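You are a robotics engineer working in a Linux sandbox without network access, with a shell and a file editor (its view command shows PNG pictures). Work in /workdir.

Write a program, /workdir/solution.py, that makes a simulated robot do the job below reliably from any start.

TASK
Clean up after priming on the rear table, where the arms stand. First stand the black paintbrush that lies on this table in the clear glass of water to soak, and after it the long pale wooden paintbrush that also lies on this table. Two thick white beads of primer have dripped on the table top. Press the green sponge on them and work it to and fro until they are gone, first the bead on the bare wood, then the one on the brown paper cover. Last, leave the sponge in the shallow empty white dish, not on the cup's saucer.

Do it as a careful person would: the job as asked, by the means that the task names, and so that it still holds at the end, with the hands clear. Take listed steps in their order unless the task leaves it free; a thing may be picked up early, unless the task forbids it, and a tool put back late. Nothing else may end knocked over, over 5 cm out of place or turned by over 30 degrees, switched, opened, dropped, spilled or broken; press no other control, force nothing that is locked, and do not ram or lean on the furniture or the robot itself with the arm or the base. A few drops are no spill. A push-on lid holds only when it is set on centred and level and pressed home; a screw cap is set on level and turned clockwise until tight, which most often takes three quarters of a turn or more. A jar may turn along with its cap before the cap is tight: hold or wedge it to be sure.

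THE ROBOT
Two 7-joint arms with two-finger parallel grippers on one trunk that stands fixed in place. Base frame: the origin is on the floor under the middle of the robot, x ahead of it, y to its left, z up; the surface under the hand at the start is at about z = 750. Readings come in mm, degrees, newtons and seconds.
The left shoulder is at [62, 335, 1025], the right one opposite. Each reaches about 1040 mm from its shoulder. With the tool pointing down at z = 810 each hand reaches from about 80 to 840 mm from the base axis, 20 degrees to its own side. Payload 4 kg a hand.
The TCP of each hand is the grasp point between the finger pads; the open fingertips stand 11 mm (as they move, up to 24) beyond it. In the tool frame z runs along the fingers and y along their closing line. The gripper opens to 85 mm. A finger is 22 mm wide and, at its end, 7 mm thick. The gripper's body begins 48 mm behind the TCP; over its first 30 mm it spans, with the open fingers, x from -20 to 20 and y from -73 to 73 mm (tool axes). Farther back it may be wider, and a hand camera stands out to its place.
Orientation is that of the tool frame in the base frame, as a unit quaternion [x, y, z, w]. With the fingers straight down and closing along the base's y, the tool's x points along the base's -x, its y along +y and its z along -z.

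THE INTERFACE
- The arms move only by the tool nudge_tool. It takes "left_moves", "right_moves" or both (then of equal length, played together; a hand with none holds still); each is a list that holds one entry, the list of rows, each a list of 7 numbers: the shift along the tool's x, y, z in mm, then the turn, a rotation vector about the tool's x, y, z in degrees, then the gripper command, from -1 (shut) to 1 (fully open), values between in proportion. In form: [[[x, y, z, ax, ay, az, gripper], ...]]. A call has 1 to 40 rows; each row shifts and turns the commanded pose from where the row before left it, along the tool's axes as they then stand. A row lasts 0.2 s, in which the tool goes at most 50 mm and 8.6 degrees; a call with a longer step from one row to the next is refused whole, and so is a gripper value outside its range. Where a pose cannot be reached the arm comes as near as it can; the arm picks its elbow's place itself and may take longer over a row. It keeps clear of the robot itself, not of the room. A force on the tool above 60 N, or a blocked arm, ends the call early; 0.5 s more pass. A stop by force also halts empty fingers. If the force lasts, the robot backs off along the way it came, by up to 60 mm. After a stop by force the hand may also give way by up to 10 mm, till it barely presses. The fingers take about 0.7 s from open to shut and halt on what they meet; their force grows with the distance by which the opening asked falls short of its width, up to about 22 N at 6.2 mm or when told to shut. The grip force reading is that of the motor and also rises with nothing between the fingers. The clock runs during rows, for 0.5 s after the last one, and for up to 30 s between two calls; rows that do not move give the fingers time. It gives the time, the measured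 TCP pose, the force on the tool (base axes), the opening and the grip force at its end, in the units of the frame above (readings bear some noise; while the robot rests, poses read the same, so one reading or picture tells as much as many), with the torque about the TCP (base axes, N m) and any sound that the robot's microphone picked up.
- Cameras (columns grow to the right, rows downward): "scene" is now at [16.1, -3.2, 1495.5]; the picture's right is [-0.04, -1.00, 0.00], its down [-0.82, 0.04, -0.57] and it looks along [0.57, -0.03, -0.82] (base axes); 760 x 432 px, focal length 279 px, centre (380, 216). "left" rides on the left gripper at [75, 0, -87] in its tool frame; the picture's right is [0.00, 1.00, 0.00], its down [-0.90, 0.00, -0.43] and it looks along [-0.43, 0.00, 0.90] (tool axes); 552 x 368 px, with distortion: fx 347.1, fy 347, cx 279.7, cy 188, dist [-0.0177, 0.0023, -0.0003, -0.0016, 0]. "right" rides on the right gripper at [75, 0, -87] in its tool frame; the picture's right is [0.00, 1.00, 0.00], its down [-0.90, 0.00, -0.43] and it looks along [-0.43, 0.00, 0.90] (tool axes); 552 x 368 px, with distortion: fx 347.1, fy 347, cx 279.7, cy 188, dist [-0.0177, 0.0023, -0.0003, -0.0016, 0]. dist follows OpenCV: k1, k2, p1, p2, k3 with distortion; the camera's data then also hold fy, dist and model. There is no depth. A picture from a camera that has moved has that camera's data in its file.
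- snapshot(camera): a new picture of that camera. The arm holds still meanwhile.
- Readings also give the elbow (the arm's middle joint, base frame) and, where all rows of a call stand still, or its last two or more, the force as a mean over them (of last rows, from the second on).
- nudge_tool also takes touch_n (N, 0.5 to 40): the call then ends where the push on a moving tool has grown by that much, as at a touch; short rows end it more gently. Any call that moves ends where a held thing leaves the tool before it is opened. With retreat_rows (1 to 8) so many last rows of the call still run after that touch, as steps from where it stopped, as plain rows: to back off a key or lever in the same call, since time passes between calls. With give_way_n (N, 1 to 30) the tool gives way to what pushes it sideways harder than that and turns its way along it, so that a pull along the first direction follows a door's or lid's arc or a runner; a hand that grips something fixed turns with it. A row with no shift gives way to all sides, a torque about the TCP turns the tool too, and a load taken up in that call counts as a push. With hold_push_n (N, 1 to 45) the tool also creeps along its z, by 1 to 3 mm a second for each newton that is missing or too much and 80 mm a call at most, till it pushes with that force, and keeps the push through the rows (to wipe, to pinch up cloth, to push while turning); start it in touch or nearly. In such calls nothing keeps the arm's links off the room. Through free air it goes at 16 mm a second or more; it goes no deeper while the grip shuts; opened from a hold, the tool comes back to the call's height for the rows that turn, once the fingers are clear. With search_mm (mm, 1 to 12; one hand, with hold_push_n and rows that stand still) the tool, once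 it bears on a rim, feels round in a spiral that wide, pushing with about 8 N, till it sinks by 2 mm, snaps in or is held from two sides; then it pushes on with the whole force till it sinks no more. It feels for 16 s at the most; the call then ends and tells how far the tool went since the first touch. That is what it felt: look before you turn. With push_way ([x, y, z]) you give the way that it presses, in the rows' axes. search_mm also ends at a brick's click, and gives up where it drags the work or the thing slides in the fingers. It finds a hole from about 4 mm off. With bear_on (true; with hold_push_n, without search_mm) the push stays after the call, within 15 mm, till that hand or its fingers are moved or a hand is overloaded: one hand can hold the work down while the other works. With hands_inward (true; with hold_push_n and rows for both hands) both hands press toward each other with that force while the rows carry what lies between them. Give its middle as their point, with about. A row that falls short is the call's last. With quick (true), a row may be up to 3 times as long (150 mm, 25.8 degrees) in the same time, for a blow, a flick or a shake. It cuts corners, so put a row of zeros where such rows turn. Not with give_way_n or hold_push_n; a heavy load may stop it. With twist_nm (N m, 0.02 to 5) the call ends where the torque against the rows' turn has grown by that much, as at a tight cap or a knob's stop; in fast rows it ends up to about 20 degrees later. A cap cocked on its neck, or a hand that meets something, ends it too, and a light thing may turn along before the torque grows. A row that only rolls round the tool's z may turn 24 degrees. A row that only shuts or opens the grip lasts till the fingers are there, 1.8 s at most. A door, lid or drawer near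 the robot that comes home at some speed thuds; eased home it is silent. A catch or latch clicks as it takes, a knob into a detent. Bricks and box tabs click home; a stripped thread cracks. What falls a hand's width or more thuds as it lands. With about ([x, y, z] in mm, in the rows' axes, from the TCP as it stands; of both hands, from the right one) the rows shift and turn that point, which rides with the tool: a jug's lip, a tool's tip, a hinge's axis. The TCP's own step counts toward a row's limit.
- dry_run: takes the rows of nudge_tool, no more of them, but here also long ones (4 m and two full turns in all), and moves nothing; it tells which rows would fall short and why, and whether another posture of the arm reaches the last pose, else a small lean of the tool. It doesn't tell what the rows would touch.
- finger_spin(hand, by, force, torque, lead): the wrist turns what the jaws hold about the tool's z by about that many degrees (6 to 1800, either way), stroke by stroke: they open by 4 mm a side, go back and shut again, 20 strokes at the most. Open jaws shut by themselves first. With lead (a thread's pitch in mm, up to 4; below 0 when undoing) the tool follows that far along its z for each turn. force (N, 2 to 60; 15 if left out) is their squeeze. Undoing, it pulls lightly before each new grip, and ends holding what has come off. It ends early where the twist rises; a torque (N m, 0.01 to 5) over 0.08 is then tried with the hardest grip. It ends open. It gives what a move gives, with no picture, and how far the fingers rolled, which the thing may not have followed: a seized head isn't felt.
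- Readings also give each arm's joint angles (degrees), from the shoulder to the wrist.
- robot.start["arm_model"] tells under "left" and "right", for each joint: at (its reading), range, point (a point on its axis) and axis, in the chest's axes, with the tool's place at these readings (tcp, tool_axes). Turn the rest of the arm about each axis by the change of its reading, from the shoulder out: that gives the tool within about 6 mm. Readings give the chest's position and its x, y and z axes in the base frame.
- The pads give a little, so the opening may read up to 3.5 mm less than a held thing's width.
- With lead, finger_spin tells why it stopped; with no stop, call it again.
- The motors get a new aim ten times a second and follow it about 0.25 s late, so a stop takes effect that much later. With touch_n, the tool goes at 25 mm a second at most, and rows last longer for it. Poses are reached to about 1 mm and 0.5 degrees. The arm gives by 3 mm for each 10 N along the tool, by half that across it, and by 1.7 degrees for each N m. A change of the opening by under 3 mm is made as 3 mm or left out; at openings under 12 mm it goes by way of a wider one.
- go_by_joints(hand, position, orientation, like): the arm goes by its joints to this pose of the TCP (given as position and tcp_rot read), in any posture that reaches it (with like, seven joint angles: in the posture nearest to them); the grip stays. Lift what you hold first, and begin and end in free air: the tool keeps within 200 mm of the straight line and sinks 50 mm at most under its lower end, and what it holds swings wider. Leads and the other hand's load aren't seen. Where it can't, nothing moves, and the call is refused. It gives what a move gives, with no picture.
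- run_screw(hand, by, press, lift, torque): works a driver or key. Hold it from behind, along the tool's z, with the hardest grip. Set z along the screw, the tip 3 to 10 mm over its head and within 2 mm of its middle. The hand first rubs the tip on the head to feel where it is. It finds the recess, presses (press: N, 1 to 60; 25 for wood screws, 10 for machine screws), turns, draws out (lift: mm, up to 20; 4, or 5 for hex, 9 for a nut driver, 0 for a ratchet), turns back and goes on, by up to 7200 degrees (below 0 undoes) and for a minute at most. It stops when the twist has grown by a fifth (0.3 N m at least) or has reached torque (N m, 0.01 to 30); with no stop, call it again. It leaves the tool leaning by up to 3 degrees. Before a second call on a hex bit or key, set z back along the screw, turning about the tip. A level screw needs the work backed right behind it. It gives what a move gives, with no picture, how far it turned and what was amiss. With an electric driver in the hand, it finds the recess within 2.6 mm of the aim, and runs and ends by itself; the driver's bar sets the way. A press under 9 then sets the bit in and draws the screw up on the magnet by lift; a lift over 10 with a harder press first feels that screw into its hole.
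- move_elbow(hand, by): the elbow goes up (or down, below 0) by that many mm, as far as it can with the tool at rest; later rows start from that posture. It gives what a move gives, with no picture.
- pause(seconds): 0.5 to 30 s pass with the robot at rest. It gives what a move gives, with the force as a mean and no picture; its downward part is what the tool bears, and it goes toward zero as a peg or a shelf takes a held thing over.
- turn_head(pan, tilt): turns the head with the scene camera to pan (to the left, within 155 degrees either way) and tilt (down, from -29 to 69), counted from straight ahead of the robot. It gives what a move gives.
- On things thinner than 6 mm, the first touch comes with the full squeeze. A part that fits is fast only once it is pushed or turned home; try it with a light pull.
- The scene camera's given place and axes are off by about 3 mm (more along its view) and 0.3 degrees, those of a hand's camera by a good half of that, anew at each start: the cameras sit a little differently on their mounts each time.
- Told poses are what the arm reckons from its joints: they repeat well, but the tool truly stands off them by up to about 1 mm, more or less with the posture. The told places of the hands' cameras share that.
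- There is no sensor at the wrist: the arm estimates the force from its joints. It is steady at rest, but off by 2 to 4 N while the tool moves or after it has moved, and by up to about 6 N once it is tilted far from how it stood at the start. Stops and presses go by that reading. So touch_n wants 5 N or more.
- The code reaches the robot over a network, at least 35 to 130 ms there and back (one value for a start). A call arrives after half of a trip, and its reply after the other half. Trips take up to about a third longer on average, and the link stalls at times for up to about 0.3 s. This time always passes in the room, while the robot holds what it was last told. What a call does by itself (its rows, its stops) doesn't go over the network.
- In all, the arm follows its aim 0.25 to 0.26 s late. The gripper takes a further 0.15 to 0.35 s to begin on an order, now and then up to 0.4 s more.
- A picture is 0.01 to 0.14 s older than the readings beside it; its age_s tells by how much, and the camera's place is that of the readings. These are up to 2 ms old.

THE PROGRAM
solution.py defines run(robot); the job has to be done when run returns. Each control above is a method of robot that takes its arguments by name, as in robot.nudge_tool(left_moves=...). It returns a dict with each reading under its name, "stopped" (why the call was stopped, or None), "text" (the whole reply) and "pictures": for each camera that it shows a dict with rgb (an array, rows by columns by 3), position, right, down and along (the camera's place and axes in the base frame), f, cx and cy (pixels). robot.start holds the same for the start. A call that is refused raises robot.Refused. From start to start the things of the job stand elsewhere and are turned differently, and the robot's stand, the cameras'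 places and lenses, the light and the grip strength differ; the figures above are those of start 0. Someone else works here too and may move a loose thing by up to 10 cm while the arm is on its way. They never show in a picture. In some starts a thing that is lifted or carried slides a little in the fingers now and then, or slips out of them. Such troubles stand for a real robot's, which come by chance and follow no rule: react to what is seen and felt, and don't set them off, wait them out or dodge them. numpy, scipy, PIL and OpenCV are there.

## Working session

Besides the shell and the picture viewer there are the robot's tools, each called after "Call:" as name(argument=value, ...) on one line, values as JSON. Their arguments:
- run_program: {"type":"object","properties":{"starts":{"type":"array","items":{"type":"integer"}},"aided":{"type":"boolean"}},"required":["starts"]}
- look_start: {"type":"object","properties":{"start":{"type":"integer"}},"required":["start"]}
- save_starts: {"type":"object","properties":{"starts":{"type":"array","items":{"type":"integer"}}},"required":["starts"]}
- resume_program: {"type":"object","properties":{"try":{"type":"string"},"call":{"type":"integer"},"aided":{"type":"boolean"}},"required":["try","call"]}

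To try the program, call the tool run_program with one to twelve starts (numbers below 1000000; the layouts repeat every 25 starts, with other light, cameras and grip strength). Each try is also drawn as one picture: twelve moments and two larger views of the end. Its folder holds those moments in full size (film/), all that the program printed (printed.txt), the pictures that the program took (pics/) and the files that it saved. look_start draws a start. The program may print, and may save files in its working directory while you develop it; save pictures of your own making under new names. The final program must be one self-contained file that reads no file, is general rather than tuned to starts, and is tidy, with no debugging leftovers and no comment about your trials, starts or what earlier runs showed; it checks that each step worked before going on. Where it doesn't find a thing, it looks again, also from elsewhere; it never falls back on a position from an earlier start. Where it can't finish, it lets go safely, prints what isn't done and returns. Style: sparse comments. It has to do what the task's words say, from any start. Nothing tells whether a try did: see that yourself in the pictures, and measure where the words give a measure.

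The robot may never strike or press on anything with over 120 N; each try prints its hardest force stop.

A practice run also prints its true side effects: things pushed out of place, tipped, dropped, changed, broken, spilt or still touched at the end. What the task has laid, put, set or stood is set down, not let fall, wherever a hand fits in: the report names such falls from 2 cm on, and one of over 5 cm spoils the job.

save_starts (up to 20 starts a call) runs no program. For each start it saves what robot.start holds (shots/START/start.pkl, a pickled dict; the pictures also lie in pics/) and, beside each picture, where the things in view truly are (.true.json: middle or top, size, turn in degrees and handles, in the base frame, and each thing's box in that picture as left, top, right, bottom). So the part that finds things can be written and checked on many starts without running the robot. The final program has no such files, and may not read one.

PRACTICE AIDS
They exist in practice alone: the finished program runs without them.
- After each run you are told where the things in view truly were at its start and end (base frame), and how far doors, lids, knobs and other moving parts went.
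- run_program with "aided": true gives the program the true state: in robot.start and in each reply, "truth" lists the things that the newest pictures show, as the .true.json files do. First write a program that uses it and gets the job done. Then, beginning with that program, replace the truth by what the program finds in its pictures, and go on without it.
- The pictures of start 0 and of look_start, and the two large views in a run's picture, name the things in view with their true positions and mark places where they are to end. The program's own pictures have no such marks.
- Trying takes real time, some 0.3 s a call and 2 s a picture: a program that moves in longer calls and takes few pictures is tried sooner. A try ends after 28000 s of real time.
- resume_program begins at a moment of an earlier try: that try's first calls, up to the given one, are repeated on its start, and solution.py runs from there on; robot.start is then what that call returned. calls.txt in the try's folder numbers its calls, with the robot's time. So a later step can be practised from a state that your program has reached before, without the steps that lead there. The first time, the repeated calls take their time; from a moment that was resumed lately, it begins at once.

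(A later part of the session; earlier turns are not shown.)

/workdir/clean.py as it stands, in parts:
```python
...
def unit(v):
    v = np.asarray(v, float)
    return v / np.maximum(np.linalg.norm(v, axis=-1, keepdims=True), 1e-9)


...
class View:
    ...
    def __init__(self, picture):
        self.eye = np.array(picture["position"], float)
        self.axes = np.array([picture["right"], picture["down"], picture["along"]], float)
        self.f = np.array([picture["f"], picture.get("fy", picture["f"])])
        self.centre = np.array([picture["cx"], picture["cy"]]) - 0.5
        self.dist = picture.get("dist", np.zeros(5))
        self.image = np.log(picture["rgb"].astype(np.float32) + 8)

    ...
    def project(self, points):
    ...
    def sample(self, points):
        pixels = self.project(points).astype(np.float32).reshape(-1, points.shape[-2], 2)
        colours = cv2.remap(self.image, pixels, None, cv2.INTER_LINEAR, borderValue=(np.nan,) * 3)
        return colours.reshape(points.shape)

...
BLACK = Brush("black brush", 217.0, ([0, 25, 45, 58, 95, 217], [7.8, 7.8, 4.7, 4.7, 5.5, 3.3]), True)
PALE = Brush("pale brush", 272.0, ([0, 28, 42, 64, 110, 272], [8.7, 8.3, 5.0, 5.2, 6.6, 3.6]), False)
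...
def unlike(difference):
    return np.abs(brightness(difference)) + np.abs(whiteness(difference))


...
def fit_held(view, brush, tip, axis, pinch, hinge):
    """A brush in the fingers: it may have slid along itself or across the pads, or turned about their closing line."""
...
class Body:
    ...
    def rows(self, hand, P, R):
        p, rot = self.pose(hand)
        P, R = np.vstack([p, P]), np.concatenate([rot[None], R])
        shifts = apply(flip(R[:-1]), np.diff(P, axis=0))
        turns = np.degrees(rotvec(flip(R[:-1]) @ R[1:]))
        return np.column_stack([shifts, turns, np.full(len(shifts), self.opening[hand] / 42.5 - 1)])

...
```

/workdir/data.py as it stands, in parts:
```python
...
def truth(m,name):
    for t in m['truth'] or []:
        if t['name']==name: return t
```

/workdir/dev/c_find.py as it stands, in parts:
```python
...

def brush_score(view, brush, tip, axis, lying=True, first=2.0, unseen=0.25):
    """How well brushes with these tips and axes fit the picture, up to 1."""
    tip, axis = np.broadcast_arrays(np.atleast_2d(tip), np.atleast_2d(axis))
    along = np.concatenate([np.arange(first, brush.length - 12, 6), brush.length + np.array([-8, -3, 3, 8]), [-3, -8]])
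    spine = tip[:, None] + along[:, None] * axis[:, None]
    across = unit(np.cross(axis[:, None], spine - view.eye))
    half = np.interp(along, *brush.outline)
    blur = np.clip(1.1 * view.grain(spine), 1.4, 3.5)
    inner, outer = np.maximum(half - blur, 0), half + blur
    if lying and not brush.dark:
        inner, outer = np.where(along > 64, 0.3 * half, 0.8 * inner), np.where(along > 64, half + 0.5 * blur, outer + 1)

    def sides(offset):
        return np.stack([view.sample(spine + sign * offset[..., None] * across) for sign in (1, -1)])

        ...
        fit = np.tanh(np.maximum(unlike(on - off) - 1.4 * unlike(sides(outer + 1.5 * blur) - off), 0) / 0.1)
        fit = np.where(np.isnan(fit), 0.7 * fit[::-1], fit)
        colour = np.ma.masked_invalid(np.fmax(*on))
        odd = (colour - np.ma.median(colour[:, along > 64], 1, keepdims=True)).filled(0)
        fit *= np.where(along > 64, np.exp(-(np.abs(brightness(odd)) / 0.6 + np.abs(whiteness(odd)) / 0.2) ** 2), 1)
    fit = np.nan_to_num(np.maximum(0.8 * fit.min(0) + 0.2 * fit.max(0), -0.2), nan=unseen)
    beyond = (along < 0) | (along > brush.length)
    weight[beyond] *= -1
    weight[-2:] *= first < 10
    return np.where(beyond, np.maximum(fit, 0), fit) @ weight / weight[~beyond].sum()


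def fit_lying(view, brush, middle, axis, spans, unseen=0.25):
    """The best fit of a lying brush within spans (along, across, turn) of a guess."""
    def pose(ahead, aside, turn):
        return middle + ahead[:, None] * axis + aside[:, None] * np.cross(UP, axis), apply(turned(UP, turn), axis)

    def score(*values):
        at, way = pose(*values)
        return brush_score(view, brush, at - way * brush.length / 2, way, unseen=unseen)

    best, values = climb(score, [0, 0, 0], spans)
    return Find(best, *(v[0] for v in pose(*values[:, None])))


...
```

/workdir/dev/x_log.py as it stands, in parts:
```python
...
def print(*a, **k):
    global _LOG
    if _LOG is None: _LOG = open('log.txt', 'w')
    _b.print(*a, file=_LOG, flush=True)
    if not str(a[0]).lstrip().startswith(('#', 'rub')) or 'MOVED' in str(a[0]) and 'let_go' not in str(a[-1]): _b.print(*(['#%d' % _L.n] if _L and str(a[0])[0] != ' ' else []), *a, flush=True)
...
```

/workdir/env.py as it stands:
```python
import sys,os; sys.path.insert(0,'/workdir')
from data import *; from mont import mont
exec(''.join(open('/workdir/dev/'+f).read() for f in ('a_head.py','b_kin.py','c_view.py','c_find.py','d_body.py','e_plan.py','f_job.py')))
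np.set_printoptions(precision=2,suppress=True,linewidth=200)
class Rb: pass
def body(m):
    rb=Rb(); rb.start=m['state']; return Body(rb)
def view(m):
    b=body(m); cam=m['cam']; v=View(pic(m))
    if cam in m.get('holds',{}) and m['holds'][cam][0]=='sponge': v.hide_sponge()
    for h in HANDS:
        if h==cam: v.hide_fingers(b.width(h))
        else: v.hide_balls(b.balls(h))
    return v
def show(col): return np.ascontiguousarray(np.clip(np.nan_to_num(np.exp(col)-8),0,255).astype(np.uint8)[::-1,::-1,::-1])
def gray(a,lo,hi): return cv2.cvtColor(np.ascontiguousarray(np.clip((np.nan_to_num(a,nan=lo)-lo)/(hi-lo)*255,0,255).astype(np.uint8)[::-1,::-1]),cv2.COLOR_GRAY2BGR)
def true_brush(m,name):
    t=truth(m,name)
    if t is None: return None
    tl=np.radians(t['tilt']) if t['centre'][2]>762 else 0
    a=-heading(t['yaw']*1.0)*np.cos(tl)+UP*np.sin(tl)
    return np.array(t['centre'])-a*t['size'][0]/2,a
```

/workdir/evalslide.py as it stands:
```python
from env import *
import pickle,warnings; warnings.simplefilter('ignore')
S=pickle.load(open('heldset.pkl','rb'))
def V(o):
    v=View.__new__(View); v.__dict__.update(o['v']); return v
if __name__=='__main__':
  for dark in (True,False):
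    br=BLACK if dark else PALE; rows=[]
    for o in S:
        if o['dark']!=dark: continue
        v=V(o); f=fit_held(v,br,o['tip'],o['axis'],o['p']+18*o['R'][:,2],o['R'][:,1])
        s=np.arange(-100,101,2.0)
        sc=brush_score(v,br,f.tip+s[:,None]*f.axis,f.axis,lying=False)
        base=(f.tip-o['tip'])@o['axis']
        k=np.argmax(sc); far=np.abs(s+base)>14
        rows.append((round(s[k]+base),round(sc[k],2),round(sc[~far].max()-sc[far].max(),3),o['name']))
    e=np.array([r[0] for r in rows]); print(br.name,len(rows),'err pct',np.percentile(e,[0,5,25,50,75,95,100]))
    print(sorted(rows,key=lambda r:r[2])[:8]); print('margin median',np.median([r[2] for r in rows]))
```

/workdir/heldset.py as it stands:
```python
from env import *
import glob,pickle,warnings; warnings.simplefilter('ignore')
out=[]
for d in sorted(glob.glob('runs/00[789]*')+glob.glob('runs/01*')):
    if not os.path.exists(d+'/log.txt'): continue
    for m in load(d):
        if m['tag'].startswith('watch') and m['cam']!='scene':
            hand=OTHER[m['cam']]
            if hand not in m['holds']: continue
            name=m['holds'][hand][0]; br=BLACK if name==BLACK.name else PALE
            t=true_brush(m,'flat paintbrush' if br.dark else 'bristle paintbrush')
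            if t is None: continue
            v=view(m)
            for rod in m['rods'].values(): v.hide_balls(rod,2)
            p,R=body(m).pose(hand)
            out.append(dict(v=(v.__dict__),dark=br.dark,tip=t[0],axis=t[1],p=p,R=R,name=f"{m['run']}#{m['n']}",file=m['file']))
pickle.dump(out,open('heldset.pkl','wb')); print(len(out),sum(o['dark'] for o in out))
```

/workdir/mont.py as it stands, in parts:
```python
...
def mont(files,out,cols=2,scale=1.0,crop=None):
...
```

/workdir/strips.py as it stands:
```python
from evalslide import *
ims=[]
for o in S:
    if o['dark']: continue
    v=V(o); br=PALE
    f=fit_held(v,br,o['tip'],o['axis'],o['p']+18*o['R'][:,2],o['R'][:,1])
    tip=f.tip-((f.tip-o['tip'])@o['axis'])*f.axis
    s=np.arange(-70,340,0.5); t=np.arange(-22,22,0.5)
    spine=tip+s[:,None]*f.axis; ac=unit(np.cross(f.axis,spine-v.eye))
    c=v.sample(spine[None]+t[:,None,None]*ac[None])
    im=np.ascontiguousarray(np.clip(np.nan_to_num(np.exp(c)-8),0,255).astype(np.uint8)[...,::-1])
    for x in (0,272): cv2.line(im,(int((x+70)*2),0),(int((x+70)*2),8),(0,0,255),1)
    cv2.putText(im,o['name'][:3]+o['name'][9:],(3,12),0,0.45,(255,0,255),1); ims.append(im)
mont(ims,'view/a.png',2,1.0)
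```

View /workdir/view/a.png

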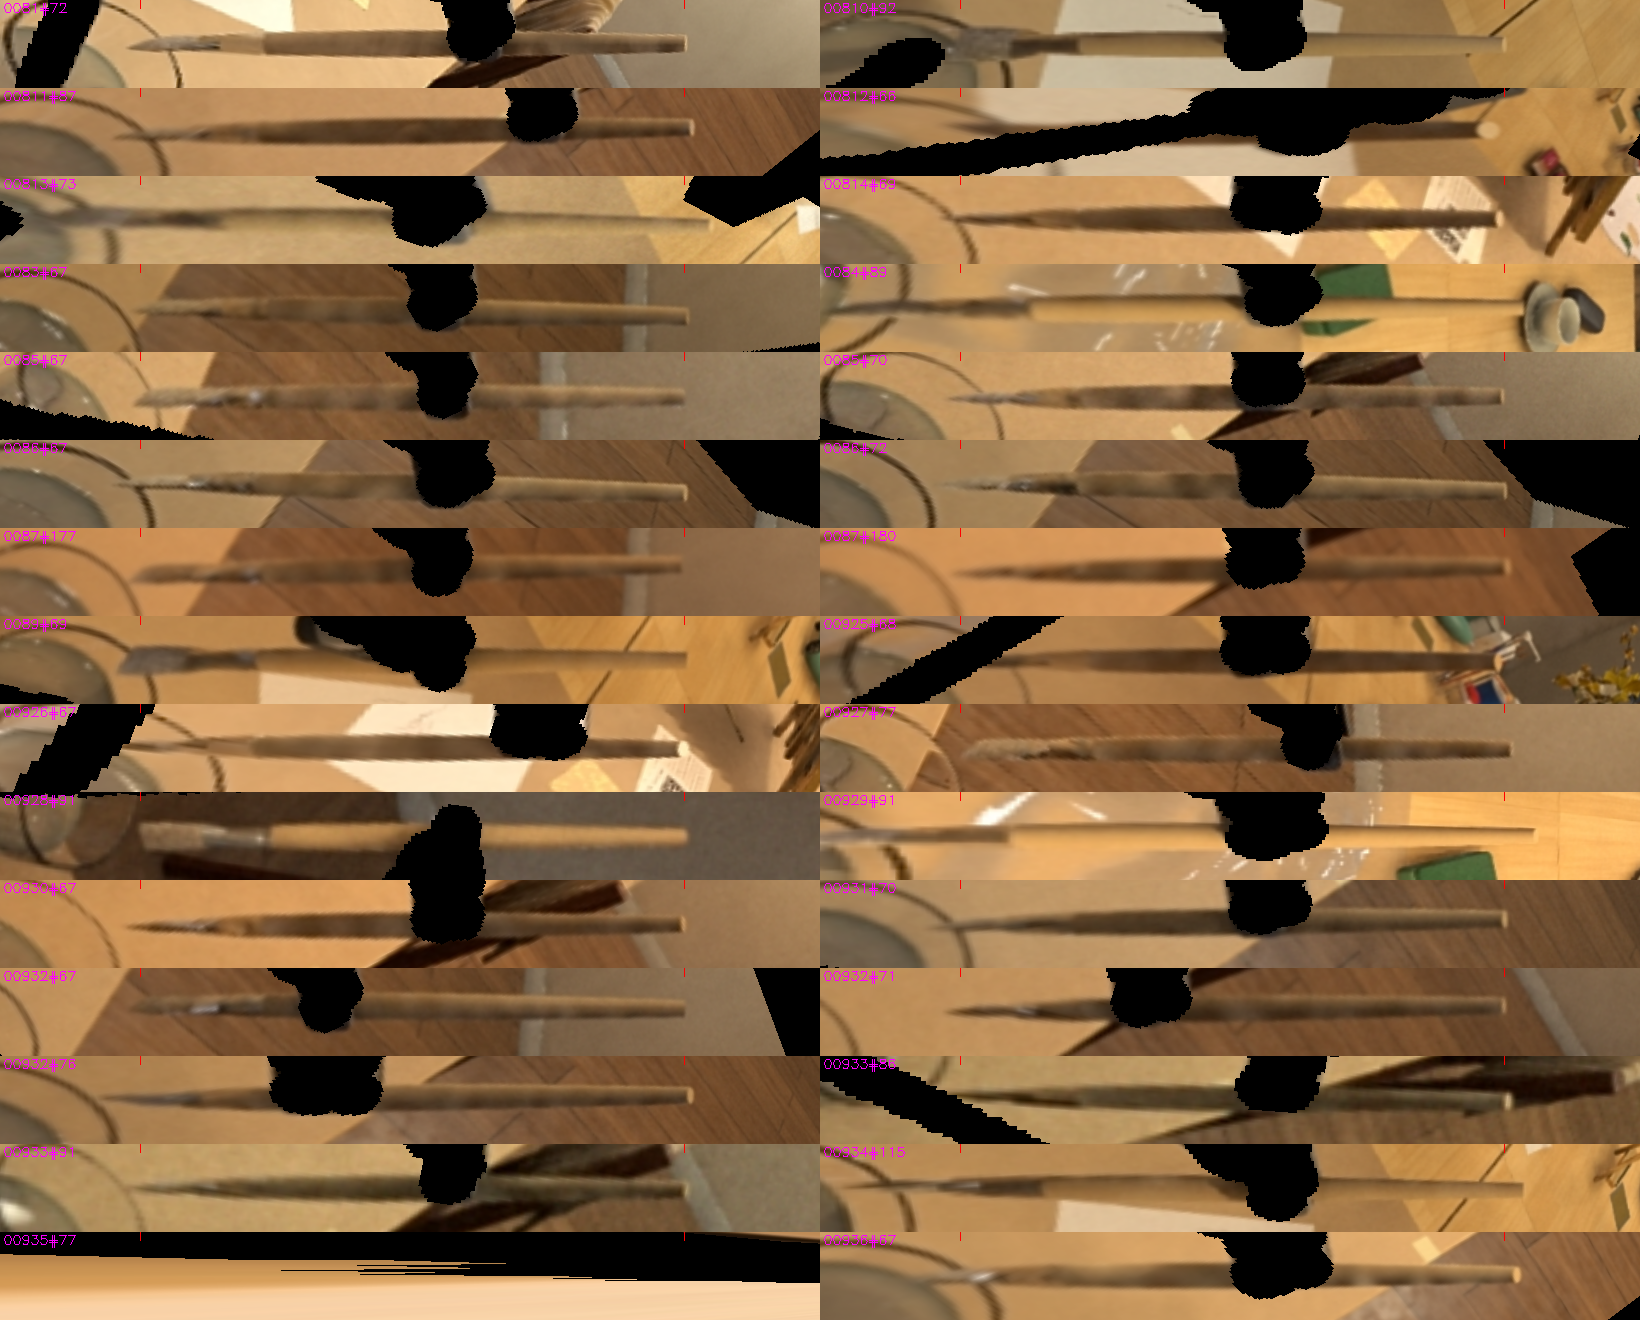

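```bash
cd /workdir && cat > strips2.py <<'E'
from evalslide import *
ims=[]
for o in S:
    if not any(o['name'].endswith(k) for k in ('008_start13#73','008_start4#89','009_start29#91','009_start34#115','009_start35#77','009_start36#67')): continue
    v=V(o); br=PALE
    f=fit_held(v,br,o['tip'],o['axis'],o['p']+18*o['R'][:,2],o['R'][:,1])
    im=cv2.imread(o['file']).copy()
    for tip,ax,c in ((o['tip'],o['axis'],(0,255,0)),(f.tip,f.axis,(0,0,255))):
        for q in v.project(tip+np.outer([0,272],ax)): cv2.circle(im,tuple(q.astype(int).tolist()),5,c,1)
    print(o['name'],f.score,f.tip-o['tip'],np.degrees(np.arccos(f.axis@o['axis'])),'view·axis',unit(o['p']-v.eye)@o['axis'],'view·hinge',unit(o['p']-v.eye)@o['R'][:,1])
    cv2.putText(im,o['name'],(3,12),0,0.45,(255,0,255),1); ims.append(im)
mont(ims,'view/a.png',3,1.0)
E
python strips2.py; grep -h "fit_held" runs/009_start35/log.txt runs/009_start29/log.txt runs/009_start34/log.txt | cut -c1-250
```

```text
008_start13#73 0.5156618895411108 [ 1.36  0.06 -0.45] 0.9819485897006823 view·axis -0.7133578215586354 view·hinge -0.7455390810485099
008_start4#89 0.4011277905174961 [ 1.62 -0.49  0.27] 0.26012198733633884 view·axis -0.6283263375419947 view·hinge 0.9044901431843217
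009_start29#91 0.4762797294949259 [-4.34  0.4   5.11] 1.1847367473848909 view·axis -0.7643556643074526 view·hinge 0.815997913099609
009_start34#115 0.47774739433747015 [-14.79   2.14 -31.08] 4.170040031994363 view·axis -0.6463531369419329 view·hinge -0.787518481078478
009_start35#77 0.4720108819188494 [  1.2  -75.01 -23.47] 23.963817900197217 view·axis -0.87934929179255 view·hinge -0.23937089520992882
009_start36#67 0.6007594879424529 [  2.52 -12.29  -2.06] 4.535216698309273 view·axis -0.7105600405447472 view·hinge 0.7619213936025623
#38 t=72 fit_held 0.64 dtip [  0.2  51.8 -21.4] mid [737.1 495.5 959.8] (0.64 [737.4 479.  852.6] -89/81) nominal [737.1 484.3 966.3] side 0.54 w [11.2] true [738.0, 496.0, 964.0] -87.0 [856.0, 1072.0]
#45 t=89 fit_held 0.70 dtip [0.9 0.9 3.2] mid [784.  468.4 970.4] (0.70 [743.8 428.3 878. ] -135/58) nominal [783.4 467.8 967. ] side 0.53 w [11.2] true [784.0, 468.0, 970.0] -134.0 [875.0, 1066.0]
#77 t=154 fit_held 0.42 dtip [ 0.3  0.8 -0.7] mid [675.1 407.6 994.7] (0.42 [731.3 407.2 870.8] -0/66) nominal [674.8 406.1 995.4] side 0.24 w [11.2] true [675.0, 405.0, 997.0] -2.0 [869.0, 1124.0]
#59 t=99 fit_held 0.73 dtip [ 0.2  0.4 -1.6] mid [694.6 347.5 964.7] (0.73 [666.1 297.7 872.6] -120/58) nominal [694.2 346.7 966.6] side 0.42 w [9.6] true [694.0, 347.0, 967.0] -119.0 [872.0, 1062.0]
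#91 t=161 fit_held 0.50 dtip [-3.2 -0.1  2.2] mid [643.4 227.2 999.4] (0.50 [642.4 284.5 876. ] 91/65) nominal [645.1 227.6 997.3] side 0.81 w [12.8] true [645.0, 227.0, 1001.0] 91.0 [873.0, 1128.0]
#63 t=116 fit_held 0.50 dtip [ 0.4 -2.4  1.6] mid [629.4 310.4 966.6] (0.50 [670.2 268.3 875.3] -46/57) nominal [629.4 311.3 965.7] side 0.48 w [10.4] true [630.0, 310.0, 963.0] -46.0 [867.0, 1059.0]
#115 t=218 fit_held 0.52 dtip [-3.5 -0.2  1.4] mid [706.  207.9 997.7] (0.52 [665.8 248.6 874.3] 135/65) nominal [709.3 208.2 996.4] side 0.77 w [11.2] true [706.0, 208.0, 996.0] 135.0 [869.0, 1124.0]
```

View /workdir/view/a.png

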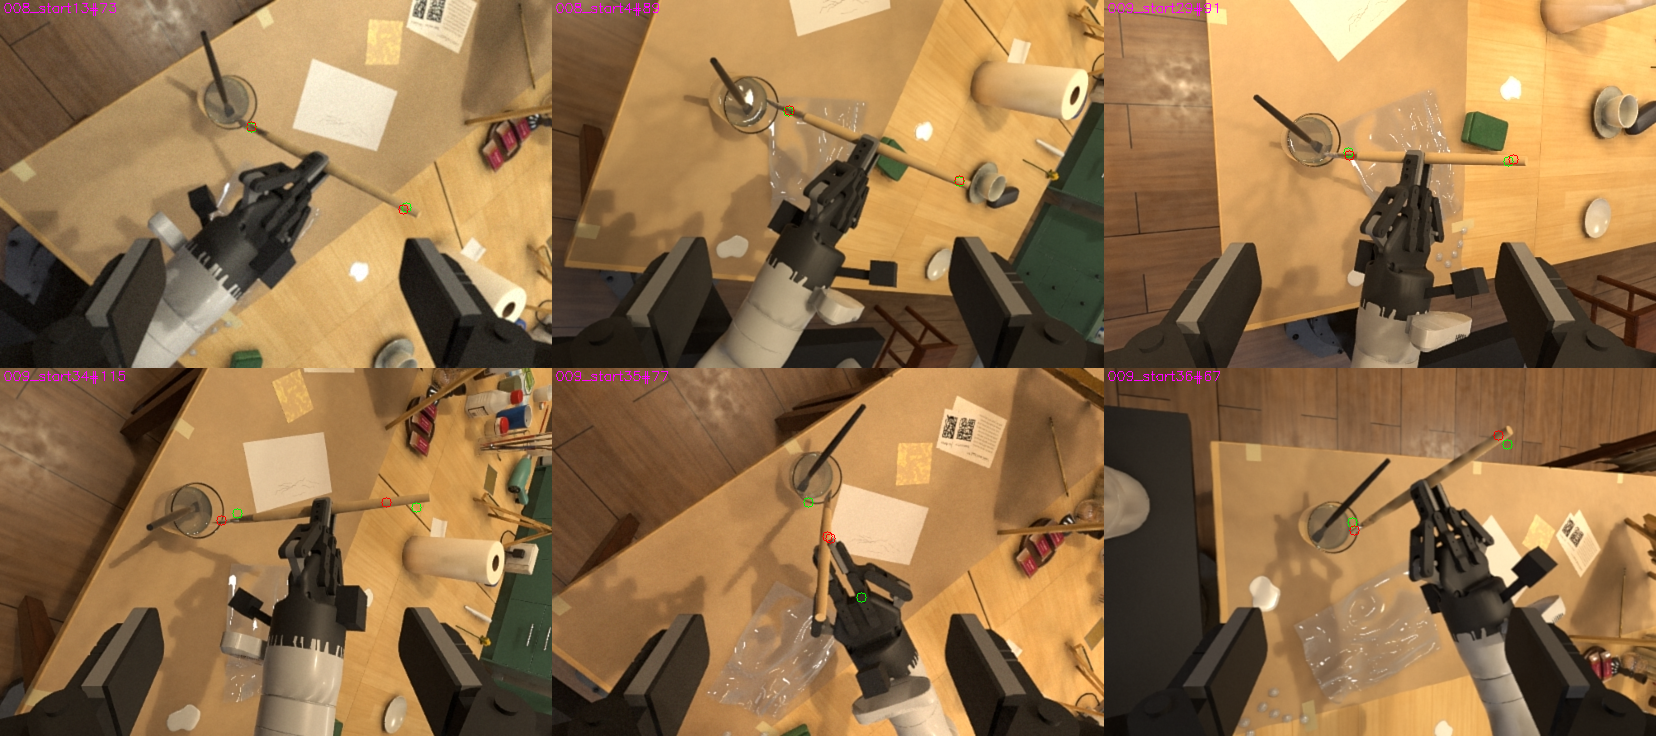

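```bash
cd /workdir && python - <<'E'
s=open('heldset.py').read()
s=s.replace("""            out.append(""","""            L=m['load'][hand]; ax=R@unit(L[-1,:3]-L[0,:3]); c=np.array(truth(m,'flat paintbrush' if br.dark else 'bristle paintbrush')['centre'],float)
            mid=p+R@(L[0,:3]+(br.length/2-7)*unit(L[-1,:3]-L[0,:3])); off=c-mid
            if np.linalg.norm(off-(off@ax)*ax)>7: print('skip',m['run'],m['n'],off); continue
            t=(mid+(off@ax)*ax-ax*br.length/2,ax)
            out.append(""")
open('heldset.py','w').write(s)
E
python heldset.py; python evalslide.py | sed 's/np.float64//g'; python strips.py
```

```text
skip 009_start33 86 [-1.89  6.98 -2.43]
skip 009_start35 35 [ 0.94 11.73 -2.26]
skip 009_start35 38 [ 0.94 11.63 -2.26]
75 46
black brush 46 err pct [-4.   -3.   -1.    0.    1.    6.75 24.  ]
[(24, (0.29), (-0.016), '009_start31#35'), (1, (0.55), (0.029), '008_start13#35'), (7, (0.64), (0.033), '008_start1#35'), (8, (0.49), (0.034), '008_start9#37'), (3, (0.71), (0.037), '008_start1#40'), (1, (0.31), (0.04), '008_start7#67'), (6, (0.5), (0.041), '009_start34#63'), (0, (0.42), (0.047), '008_start7#50')]
margin median 0.0765
pale brush 29 err pct [-31.  -20.4  -7.   -2.    0.    2.    8. ]
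[(-31, (0.43), (-0.036), '008_start7#177'), (-22, (0.47), (-0.026), '008_start6#67'), (-18, (0.54), (-0.018), '009_start32#76'), (-2, (0.45), (0.005), '008_start6#72'), (-11, (0.53), (0.005), '009_start32#71'), (-1, (0.58), (0.009), '008_start7#180'), (-7, (0.44), (0.01), '009_start35#77'), (-4, (0.45), (0.012), '008_start12#66')]
margin median 0.04
```

View /workdir/view/a.png

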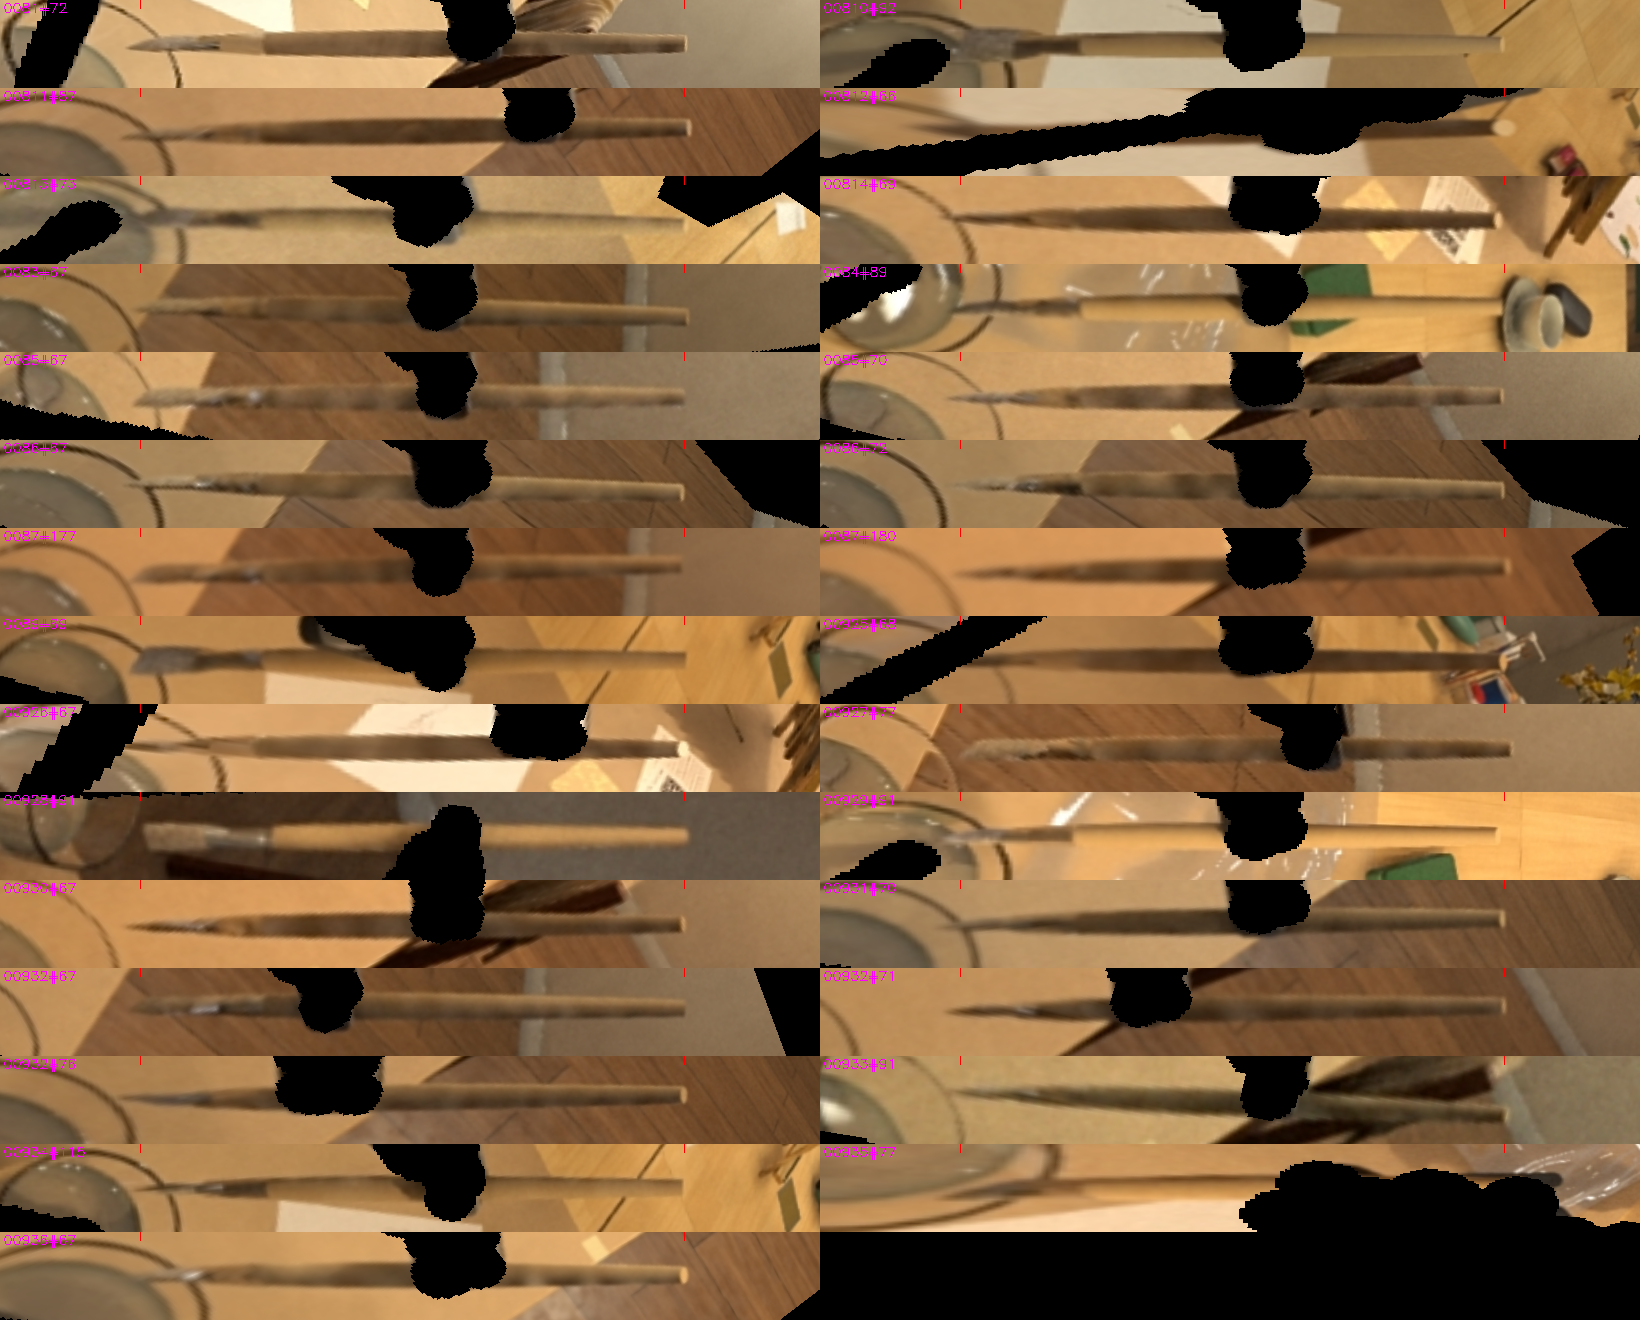

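```bash
cd /workdir && cat > evalslide2.py <<'E'
from evalslide import *
def end_profile(view,brush,tip,axis,n,variant):
    s=np.arange(-110,111,1.0)
    spine=tip+(brush.length+s)[:,None]*axis
    across=unit(np.cross(axis,spine-view.eye))
    half=np.interp(brush.length+s,*brush.outline)
    on=view.sample(spine); off=np.stack([view.sample(spine+sg*8.5*across) for sg in (1,-1)])
    d=unlike(on-off)
    pres=np.tanh(d.min(0)/0.15) if variant%2==0 else np.tanh(unlike(on-off.mean(0))/0.15)*0.5+np.tanh(d.min(0)/0.15)*0.5
    k=np.ones(n)/n
    def win(x,a,b):  # mean over s+a..s+b
        idx=np.clip(np.arange(len(s))[:,None]+np.arange(a,b),0,len(s)-1); return np.nanmean(x[idx],1)
    step=np.nan_to_num(win(pres,-n,-2)-win(pres,3,n),nan=-1)
    if variant>=2:
        e=unlike(win(on,-6,-2)-win(on,3,7))-np.min(unlike(np.stack([win(o,-6,-2)-win(o,3,7) for o in off])),0)
        step=step+0.5*np.nan_to_num(np.tanh(e/0.2))
    return s,step
F=[(o,fit_held(V(o),BLACK if o['dark'] else PALE,o['tip'],o['axis'],o['p']+18*o['R'][:,2],o['R'][:,1])) for o in S]
for variant in (0,1,2,3):
 for n in (20,35):
  for dark in (True,False):
    br=BLACK if dark else PALE; rows=[]
    for o,f in F:
        if o['dark']!=dark: continue
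        tip=f.tip-((f.tip-o['tip'])@o['axis'])*f.axis
        s,sc=end_profile(V(o),br,tip,f.axis,n,variant)
        m=np.abs(s)<=60; k=np.argmax(np.where(m,sc,-9)); 
        rows.append((s[k],round(sc[k],2),round(sc[np.abs(s)<8].max()-sc[m&(np.abs(s)>14)].max(),2),o['name'][2:].replace('_start','s')))
    e=np.array([r[0] for r in rows]); print(variant,n,br.name,np.percentile(e,[0,5,25,50,75,95,100]),'med margin',np.median([r[2] for r in rows]),sorted(rows,key=lambda r:r[2])[:3])
E
python evalslide2.py | sed 's/np.float64//g;s/np.float32//g'
```

```text
0 20 black brush [-49.    -1.     0.     2.     4.     5.75  11.  ] med margin 0.515 [((-49.0), (0.0), (-1.0), '8s7#108'), ((4.0), (0.59), (0.05), '8s1#35'), ((11.0), (0.89), (0.15), '8s9#37')]
0 20 pale brush [-24.   -4.2   0.    2.    6.   46.8  53. ] med margin 0.39 [((53.0), (0.23), (-1.23), '8s13#73'), ((31.0), (0.2), (-1.2), '9s35#77'), ((42.0), (0.66), (-0.84), '8s4#89')]
0 35 black brush [-49.    -1.     0.     2.     3.     7.75  10.  ] med margin 0.28 [((-49.0), (0.0), (-1.0), '8s7#108'), ((8.0), (0.7), (0.0), '8s1#35'), ((10.0), (0.77), (0.08), '9s25#35')]
0 35 pale brush [-16.   -4.6   0.    1.    4.   21.4  45. ] med margin 0.22 [((31.0), (0.1), (-1.1), '9s35#77'), ((45.0), (0.54), (-0.79), '8s4#89'), ((-16.0), (0.44), (-0.14), '9s36#67')]
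1 20 black brush [-49.    -1.     1.     2.     3.75   8.    10.  ] med margin 0.505 [((-49.0), (0.0), (-1.0), '8s7#108'), ((9.0), (0.53), (-0.02), '9s25#35'), ((8.0), (0.65), (0.02), '8s1#35')]
1 20 pale brush [-24.   -8.4   0.    2.    5.   33.4  42. ] med margin 0.37 [((31.0), (0.19), (-1.19), '9s35#77'), ((-12.0), (-0.0), (-0.99), '8s13#73'), ((42.0), (0.71), (-0.89), '8s4#89')]
1 35 black brush [-49.  -1.   0.   2.   3.   6.  14.] med margin 0.27 [((-49.0), (0.0), (-1.0), '8s7#108'), ((14.0), (0.65), (-0.03), '9s25#35'), ((4.0), (0.68), (0.11), '8s1#35')]
1 35 pale brush [-16.   -4.6   0.    2.    5.   38.4  60. ] med margin 0.2 [((60.0), (0.12), (-1.12), '9s35#77'), ((44.0), (0.57), (-0.85), '8s4#89'), ((-16.0), (0.42), (-0.14), '9s36#67')]
2 20 black brush [-49.    -1.     0.     1.     3.     5.75  11.  ] med margin 0.89 [((-49.0), (0.3), (-1.3), '8s7#108'), ((4.0), (1.09), (0.31), '8s1#35'), ((7.0), (1.2), (0.51), '9s34#63')]
2 20 pale brush [-7.  -4.6  0.   2.   5.  48.  60. ] med margin 0.75 [((45.0), (0.6), (-1.6), '8s13#73'), ((60.0), (0.59), (-1.59), '9s35#77'), ((42.0), (1.16), (-0.84), '8s4#89')]
2 35 black brush [-49.    -1.     0.     2.     3.     6.75   8.  ] med margin 0.625 [((-49.0), (0.3), (-1.3), '8s7#108'), ((8.0), (1.2), (0.26), '8s1#35'), ((0.0), (1.19), (0.35), '8s7#145')]
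2 35 pale brush [-7.  -5.   0.   1.   4.  31.4 60. ] med margin 0.43 [((60.0), (0.56), (-1.56), '9s35#77'), ((45.0), (1.04), (-0.8), '8s4#89'), ((5.0), (0.66), (0.06), '8s13#73')]
3 20 black brush [-49.    -1.     0.25   2.     3.     7.5   10.  ] med margin 0.885 [((-49.0), (0.3), (-1.3), '8s7#108'), ((8.0), (1.15), (0.33), '8s1#35'), ((8.0), (1.11), (0.37), '9s34#63')]
3 20 pale brush [-5.  -3.6  0.   2.   5.  43.8 60. ] med margin 0.68 [((60.0), (0.61), (-1.61), '9s35#77'), ((45.0), (0.44), (-1.44), '8s13#73'), ((42.0), (1.21), (-0.92), '8s4#89')]
3 35 black brush [-49.    -1.     0.     2.     3.     5.75   8.  ] med margin 0.59 [((-49.0), (0.3), (-1.3), '8s7#108'), ((0.0), (1.18), (0.35), '8s7#145'), ((6.0), (1.17), (0.39), '9s34#63')]
3 35 pale brush [-7.  -4.6 -1.   1.   4.  30.8 60. ] med margin 0.44 [((60.0), (0.62), (-1.62), '9s35#77'), ((44.0), (1.07), (-0.86), '8s4#89'), ((-5.0), (0.89), (0.04), '9s32#71')]
```

```bash
cd /workdir && cat > evalslide3.py <<'E'
from evalslide import *
import inspect
src=open('dev/c_find.py').read(); src=src[src.index('def brush_score'):src.index('def fit_lying')]
def make(head0,w,nb):
    s=src.replace("brush.length + np.array([-8, -3, 3, 8])",f"brush.length + np.array({[-8,-3]+[3,8,14,20,26][:nb]})")
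    if head0: s=s.replace("    def sides(offset):","    if not lying:\n        inner = inner * (along > 60)\n\n    def sides(offset):")
    s=s.replace("    weight[-2:] *= first < 10",f"    weight[-2:] *= first < 10\n    weight[along > brush.length - {6*nb}] *= {w}")
    g=dict(globals()); exec(s,g); return g['brush_score']
F=[(o,fit_held(V(o),BLACK if o['dark'] else PALE,o['tip'],o['axis'],o['p']+18*o['R'][:,2],o['R'][:,1])) for o in S]
for cfg in ((0,1,2),(1,1,2),(1,1,4),(1,2,2),(1,3,2),(1,2,3),(1,2,4),(1,3,3),(1,3,4),(0,3,3)):
  sc_=make(*cfg)
  for dark in (True,False):
    br=BLACK if dark else PALE; rows=[]
    for o,f in F:
        if o['dark']!=dark: continue
        tip=f.tip-((f.tip-o['tip'])@o['axis'])*f.axis
        s=np.arange(-100,101,2.0); sc=sc_(V(o),br,tip+s[:,None]*f.axis,f.axis,lying=False); k=np.argmax(sc)
        rows.append((s[k],round(sc[k],2),round(sc[np.abs(s)<9].max()-sc[(np.abs(s)>15)].max(),3),o['name'][2:].replace('_start','s')))
    e=np.array([r[0] for r in rows]); print(cfg,br.name[:4],np.percentile(e,[0,5,25,50,75,95,100]),'score',np.percentile([r[1] for r in rows],[0,10,50]),'margin',np.percentile([r[2] for r in rows],[10,50]).round(3),sorted(rows,key=lambda r:r[2])[:2])
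E
python evalslide3.py | sed 's/np.float64//g;s/np.float32//g'
```

```text
(0, 1, 2) blac [-6. -4. -2.  0.  0.  8. 24.] score [0.29 0.49 0.67] margin [0.03 0.08] [((24.0), (0.29), (-0.021), '9s31#35'), ((2.0), (0.54), (0.025), '8s13#35')]
(0, 1, 2) pale [-30.  -22.   -8.   -2.    0.    6.4   8. ] score [0.39 0.43 0.53] margin [-0.01  0.04] [((-30.0), (0.43), (-0.048), '8s7#177'), ((-22.0), (0.46), (-0.021), '8s6#67')]
(1, 1, 2) blac [-4.  -3.5 -2.   0.   0.   4.  26. ] score [0.3  0.56 0.76] margin [0.04 0.11] [((26.0), (0.31), (-0.049), '9s31#35'), ((-4.0), (0.41), (0.006), '8s7#50')]
(1, 1, 2) pale [-22.  -17.6  -6.   -2.    2.    8.   18. ] score [0.45 0.48 0.62] margin [-0.02  0.04] [((-12.0), (0.45), (-0.051), '8s3#67'), ((-14.0), (0.49), (-0.025), '8s7#177')]
(1, 1, 4) blac [-4.  -3.5 -2.   0.   0.   4.  26. ] score [0.3  0.56 0.76] margin [0.05 0.11] [((26.0), (0.31), (-0.048), '9s31#35'), ((-4.0), (0.41), (0.006), '8s7#50')]
(1, 1, 4) pale [-22.  -18.8  -8.   -2.    0.    8.   18. ] score [0.44 0.48 0.61] margin [-0.01  0.05] [((-12.0), (0.44), (-0.035), '8s3#67'), ((-14.0), (0.49), (-0.026), '8s7#177')]
(1, 2, 2) blac [-6.  -3.5 -2.   0.   0.   4.  26. ] score [0.29 0.57 0.76] margin [0.08 0.15] [((26.0), (0.29), (-0.008), '9s31#35'), ((-4.0), (0.41), (0.026), '8s7#50')]
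(1, 2, 2) pale [-30. -26.  -6.  -2.   2.   8.  18.] score [0.44 0.46 0.61] margin [-0.01  0.05] [((-30.0), (0.45), (-0.058), '8s3#67'), ((-30.0), (0.47), (-0.044), '8s7#177')]
(1, 3, 2) blac [-6.  -2.  -2.   0.   0.   3.5  8. ] score [0.31 0.57 0.77] margin [0.11 0.19] [((2.0), (0.31), (0.033), '9s31#35'), ((2.0), (0.42), (0.051), '8s7#50')]
(1, 3, 2) pale [-30. -26.  -8.  -2.   2.   8.  18.] score [0.43 0.46 0.6 ] margin [-0.01  0.07] [((-30.0), (0.46), (-0.065), '8s3#67'), ((-30.0), (0.48), (-0.062), '8s7#177')]
(1, 2, 3) blac [-6.  -3.5 -2.   0.   0.   4.  26. ] score [0.28 0.57 0.76] margin [0.09 0.15] [((26.0), (0.28), (-0.011), '9s31#35'), ((-4.0), (0.42), (0.044), '8s7#50')]
(1, 2, 3) pale [-30.  -21.2  -8.   -2.    0.    8.   18. ] score [0.44 0.46 0.61] margin [-0.01  0.06] [((-30.0), (0.47), (-0.045), '8s7#177'), ((-12.0), (0.44), (-0.028), '8s3#67')]
(1, 2, 4) blac [-6.  -3.5 -2.   0.   0.   4.  16. ] score [0.29 0.57 0.77] margin [0.08 0.15] [((16.0), (0.29), (-0.025), '9s31#35'), ((-4.0), (0.43), (0.061), '8s7#50')]
(1, 2, 4) pale [-30.  -11.2  -4.   -2.    0.    5.6  18. ] score [0.43 0.46 0.6 ] margin [-0.    0.07] [((-30.0), (0.47), (-0.055), '8s7#177'), ((18.0), (0.46), (-0.026), '9s35#77')]
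(1, 3, 3) blac [-6. -2. -2.  0.  0.  4.  8.] score [0.29 0.58 0.77] margin [0.12 0.19] [((8.0), (0.29), (0.008), '9s31#35'), ((0.0), (0.33), (0.082), '8s7#67')]
(1, 3, 3) pale [-30.  -16.8  -8.   -2.    2.    8.   18. ] score [0.43 0.44 0.6 ] margin [-0.02  0.07] [((-30.0), (0.47), (-0.061), '8s7#177'), ((18.0), (0.44), (-0.026), '9s35#77')]
(1, 3, 4) blac [-6. -2. -2.  0.  0.  4. 16.] score [0.3  0.59 0.78] margin [0.12 0.18] [((16.0), (0.3), (-0.021), '9s31#35'), ((4.0), (0.33), (0.078), '8s7#94')]
(1, 3, 4) pale [-28.  -11.2  -4.   -2.    0.    5.6  18. ] score [0.42 0.44 0.6 ] margin [-0.01  0.09] [((-28.0), (0.47), (-0.08), '8s7#177'), ((18.0), (0.44), (-0.036), '9s35#77')]
(0, 3, 3) blac [-6.  -2.  -2.   0.   0.   5.5  8. ] score [0.29 0.56 0.7 ] margin [0.12 0.19] [((2.0), (0.29), (0.022), '9s31#35'), ((0.0), (0.32), (0.095), '8s7#67')]
(0, 3, 3) pale [-30.  -21.2  -8.   -2.    0.    2.    8. ] score [0.38 0.42 0.53] margin [-0.    0.06] [((-30.0), (0.43), (-0.079), '8s7#177'), ((-22.0), (0.45), (-0.047), '8s6#67')]
```

```bash
cd /workdir && cat > evalslide4.py <<'E'
from evalslide import *
src=open('dev/c_find.py').read(); src=src[src.index('def brush_score'):src.index('def fit_lying')]
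def make(lam,sc,ends):
    s=src.replace("    def sides(offset):","    if not lying:\n        inner = inner * (along > 60)\n\n    def sides(offset):")
    s=s.replace("[-8, -3, 3, 8]",str(ends))
    s=s.replace("    return np.where(beyond, np.maximum(fit, 0), fit) @ weight / weight[~beyond].sum()",
    f"""    step = [unlike(c[:, :, -6:-4].mean(2) - c[:, :, -4:-2].mean(2)).min(0) for c in (on, off)]
    end = np.nan_to_num(np.tanh((step[0] - step[1]) / {sc}), nan=0.3)
    return (1 - {lam}) * np.where(beyond, np.maximum(fit, 0), fit) @ weight / weight[~beyond].sum() + {lam} * end""")
    g=dict(globals()); exec(s,g); return g['brush_score']
F=[(o,fit_held(V(o),BLACK if o['dark'] else PALE,o['tip'],o['axis'],o['p']+18*o['R'][:,2],o['R'][:,1])) for o in S]
for cfg in ((0,.2,[-8,-3,3,8]),(.1,.2,[-8,-3,3,8]),(.15,.2,[-8,-3,3,8]),(.2,.2,[-8,-3,3,8]),(.15,.3,[-8,-3,3,8]),(.2,.3,[-8,-3,3,8]),(.25,.3,[-8,-3,3,8]),(.15,.2,[-8,-3,5,10]),(.2,.3,[-8,-3,5,10])):
  sc_=make(*cfg)
  for dark in (True,False):
    br=BLACK if dark else PALE; rows=[]
    for o,f in F:
        if o['dark']!=dark: continue
        tip=f.tip-((f.tip-o['tip'])@o['axis'])*f.axis
        s=np.arange(-100,101,2.0); sc=sc_(V(o),br,tip+s[:,None]*f.axis,f.axis,lying=False); k=np.argmax(sc)
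        rows.append((s[k],round(sc[k],2),round(sc[np.abs(s)<9].max()-sc[(np.abs(s)>15)].max(),3),o['name'][2:].replace('_start','s')))
    e=np.array([r[0] for r in rows]); print(cfg[:2],br.name[:4],np.percentile(e,[0,5,25,50,75,95,100]),'score',np.percentile([r[1] for r in rows],[0,10,50]),'margin',np.percentile([r[2] for r in rows],[10,50]).round(3),sorted(rows,key=lambda r:r[2])[:2])
E
python evalslide4.py | sed 's/np.float64//g;s/np.float32//g'
```

```text
(0, 0.2) blac [-4.  -3.5 -2.   0.   0.   4.  26. ] score [0.3  0.56 0.76] margin [0.04 0.11] [((26.0), (0.31), (-0.049), '9s31#35'), ((-4.0), (0.41), (0.006), '8s7#50')]
(0, 0.2) pale [-22.  -17.6  -6.   -2.    2.    8.   18. ] score [0.45 0.48 0.62] margin [-0.02  0.04] [((-12.0), (0.45), (-0.051), '8s3#67'), ((-14.0), (0.49), (-0.025), '8s7#177')]
(0.1, 0.2) blac [-4.  -2.  -2.   0.   0.   3.5  8. ] score [0.33 0.57 0.78] margin [0.1  0.18] [((2.0), (0.33), (0.048), '9s31#35'), ((0.0), (0.8), (0.074), '9s25#35')]
(0.1, 0.2) pale [-30.  -22.   -4.   -2.    2.   10.4  18. ] score [0.44 0.46 0.6 ] margin [-0.    0.07] [((-30.0), (0.49), (-0.076), '8s7#177'), ((-30.0), (0.44), (-0.073), '8s3#67')]
(0.15, 0.2) blac [-4.  -2.  -2.   0.   0.   3.5  8. ] score [0.36 0.58 0.79] margin [0.13 0.2 ] [((0.0), (0.56), (0.075), '8s7#108'), ((0.0), (0.81), (0.084), '9s25#35')]
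(0.15, 0.2) pale [-30.  -23.6  -6.   -2.    2.   10.4  18. ] score [0.43 0.45 0.59] margin [-0.    0.08] [((-30.0), (0.49), (-0.095), '8s7#177'), ((-30.0), (0.43), (-0.083), '8s3#67')]
(0.2, 0.2) blac [-4.  -2.  -2.   0.   0.   3.5  8. ] score [0.4  0.58 0.8 ] margin [0.15 0.22] [((0.0), (0.54), (0.07), '8s7#108'), ((0.0), (0.82), (0.094), '9s25#35')]
(0.2, 0.2) pale [-30.  -23.6  -6.   -2.    2.   15.6  42. ] score [0.43 0.46 0.6 ] margin [-0.01  0.06] [((-30.0), (0.5), (-0.113), '8s7#177'), ((-30.0), (0.43), (-0.094), '8s3#67')]
(0.15, 0.3) blac [-4.  -2.  -2.   0.   0.   3.5  8. ] score [0.35 0.57 0.78] margin [0.13 0.21] [((0.0), (0.56), (0.075), '8s7#108'), ((2.0), (0.35), (0.089), '9s31#35')]
(0.15, 0.3) pale [-30.  -22.   -4.   -2.    2.   10.4  18. ] score [0.41 0.45 0.57] margin [-0.    0.07] [((-30.0), (0.47), (-0.079), '8s7#177'), ((-30.0), (0.41), (-0.071), '8s3#67')]
(0.2, 0.3) blac [-4.  -2.  -2.   0.   0.   3.5  8. ] score [0.39 0.57 0.79] margin [0.16 0.24] [((0.0), (0.54), (0.07), '8s7#108'), ((0.0), (0.82), (0.13), '9s25#35')]
(0.2, 0.3) pale [-30.  -23.6  -6.   -2.    2.   15.6  52. ] score [0.4  0.44 0.56] margin [-0.    0.06] [((-30.0), (0.46), (-0.092), '8s7#177'), ((-30.0), (0.4), (-0.077), '8s3#67')]
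(0.25, 0.3) blac [-4.  -2.  -2.   0.   0.   3.5  8. ] score [0.42 0.57 0.8 ] margin [0.18 0.26] [((0.0), (0.53), (0.066), '8s7#108'), ((0.0), (0.84), (0.149), '9s25#35')]
(0.25, 0.3) pale [-30.  -23.6  -6.   -2.    2.   15.6  52. ] score [0.39 0.43 0.56] margin [-0.01  0.05] [((-30.0), (0.46), (-0.105), '8s7#177'), ((-30.0), (0.39), (-0.084), '8s3#67')]
(0.15, 0.2) blac [-6. -4. -2. -2.  0.  2.  4.] score [0.36 0.58 0.79] margin [0.14 0.2 ] [((0.0), (0.56), (0.065), '8s7#108'), ((-6.0), (0.81), (0.081), '9s25#35')]
(0.15, 0.2) pale [-30.  -26.   -8.   -2.    2.   11.2  12. ] score [0.44 0.46 0.59] margin [-0.01  0.07] [((-30.0), (0.5), (-0.119), '8s7#177'), ((-30.0), (0.44), (-0.079), '8s3#67')]
(0.2, 0.3) blac [-6. -4. -2. -1.  0.  2.  4.] score [0.37 0.57 0.79] margin [0.16 0.24] [((0.0), (0.54), (0.061), '8s7#108'), ((-6.0), (0.82), (0.129), '9s25#35')]
(0.2, 0.3) pale [-30. -26.  -8.  -2.   2.  12.  22.] score [0.41 0.44 0.56] margin [-0.02  0.06] [((-30.0), (0.48), (-0.116), '8s7#177'), ((22.0), (0.74), (-0.082), '8s14#69')]
```

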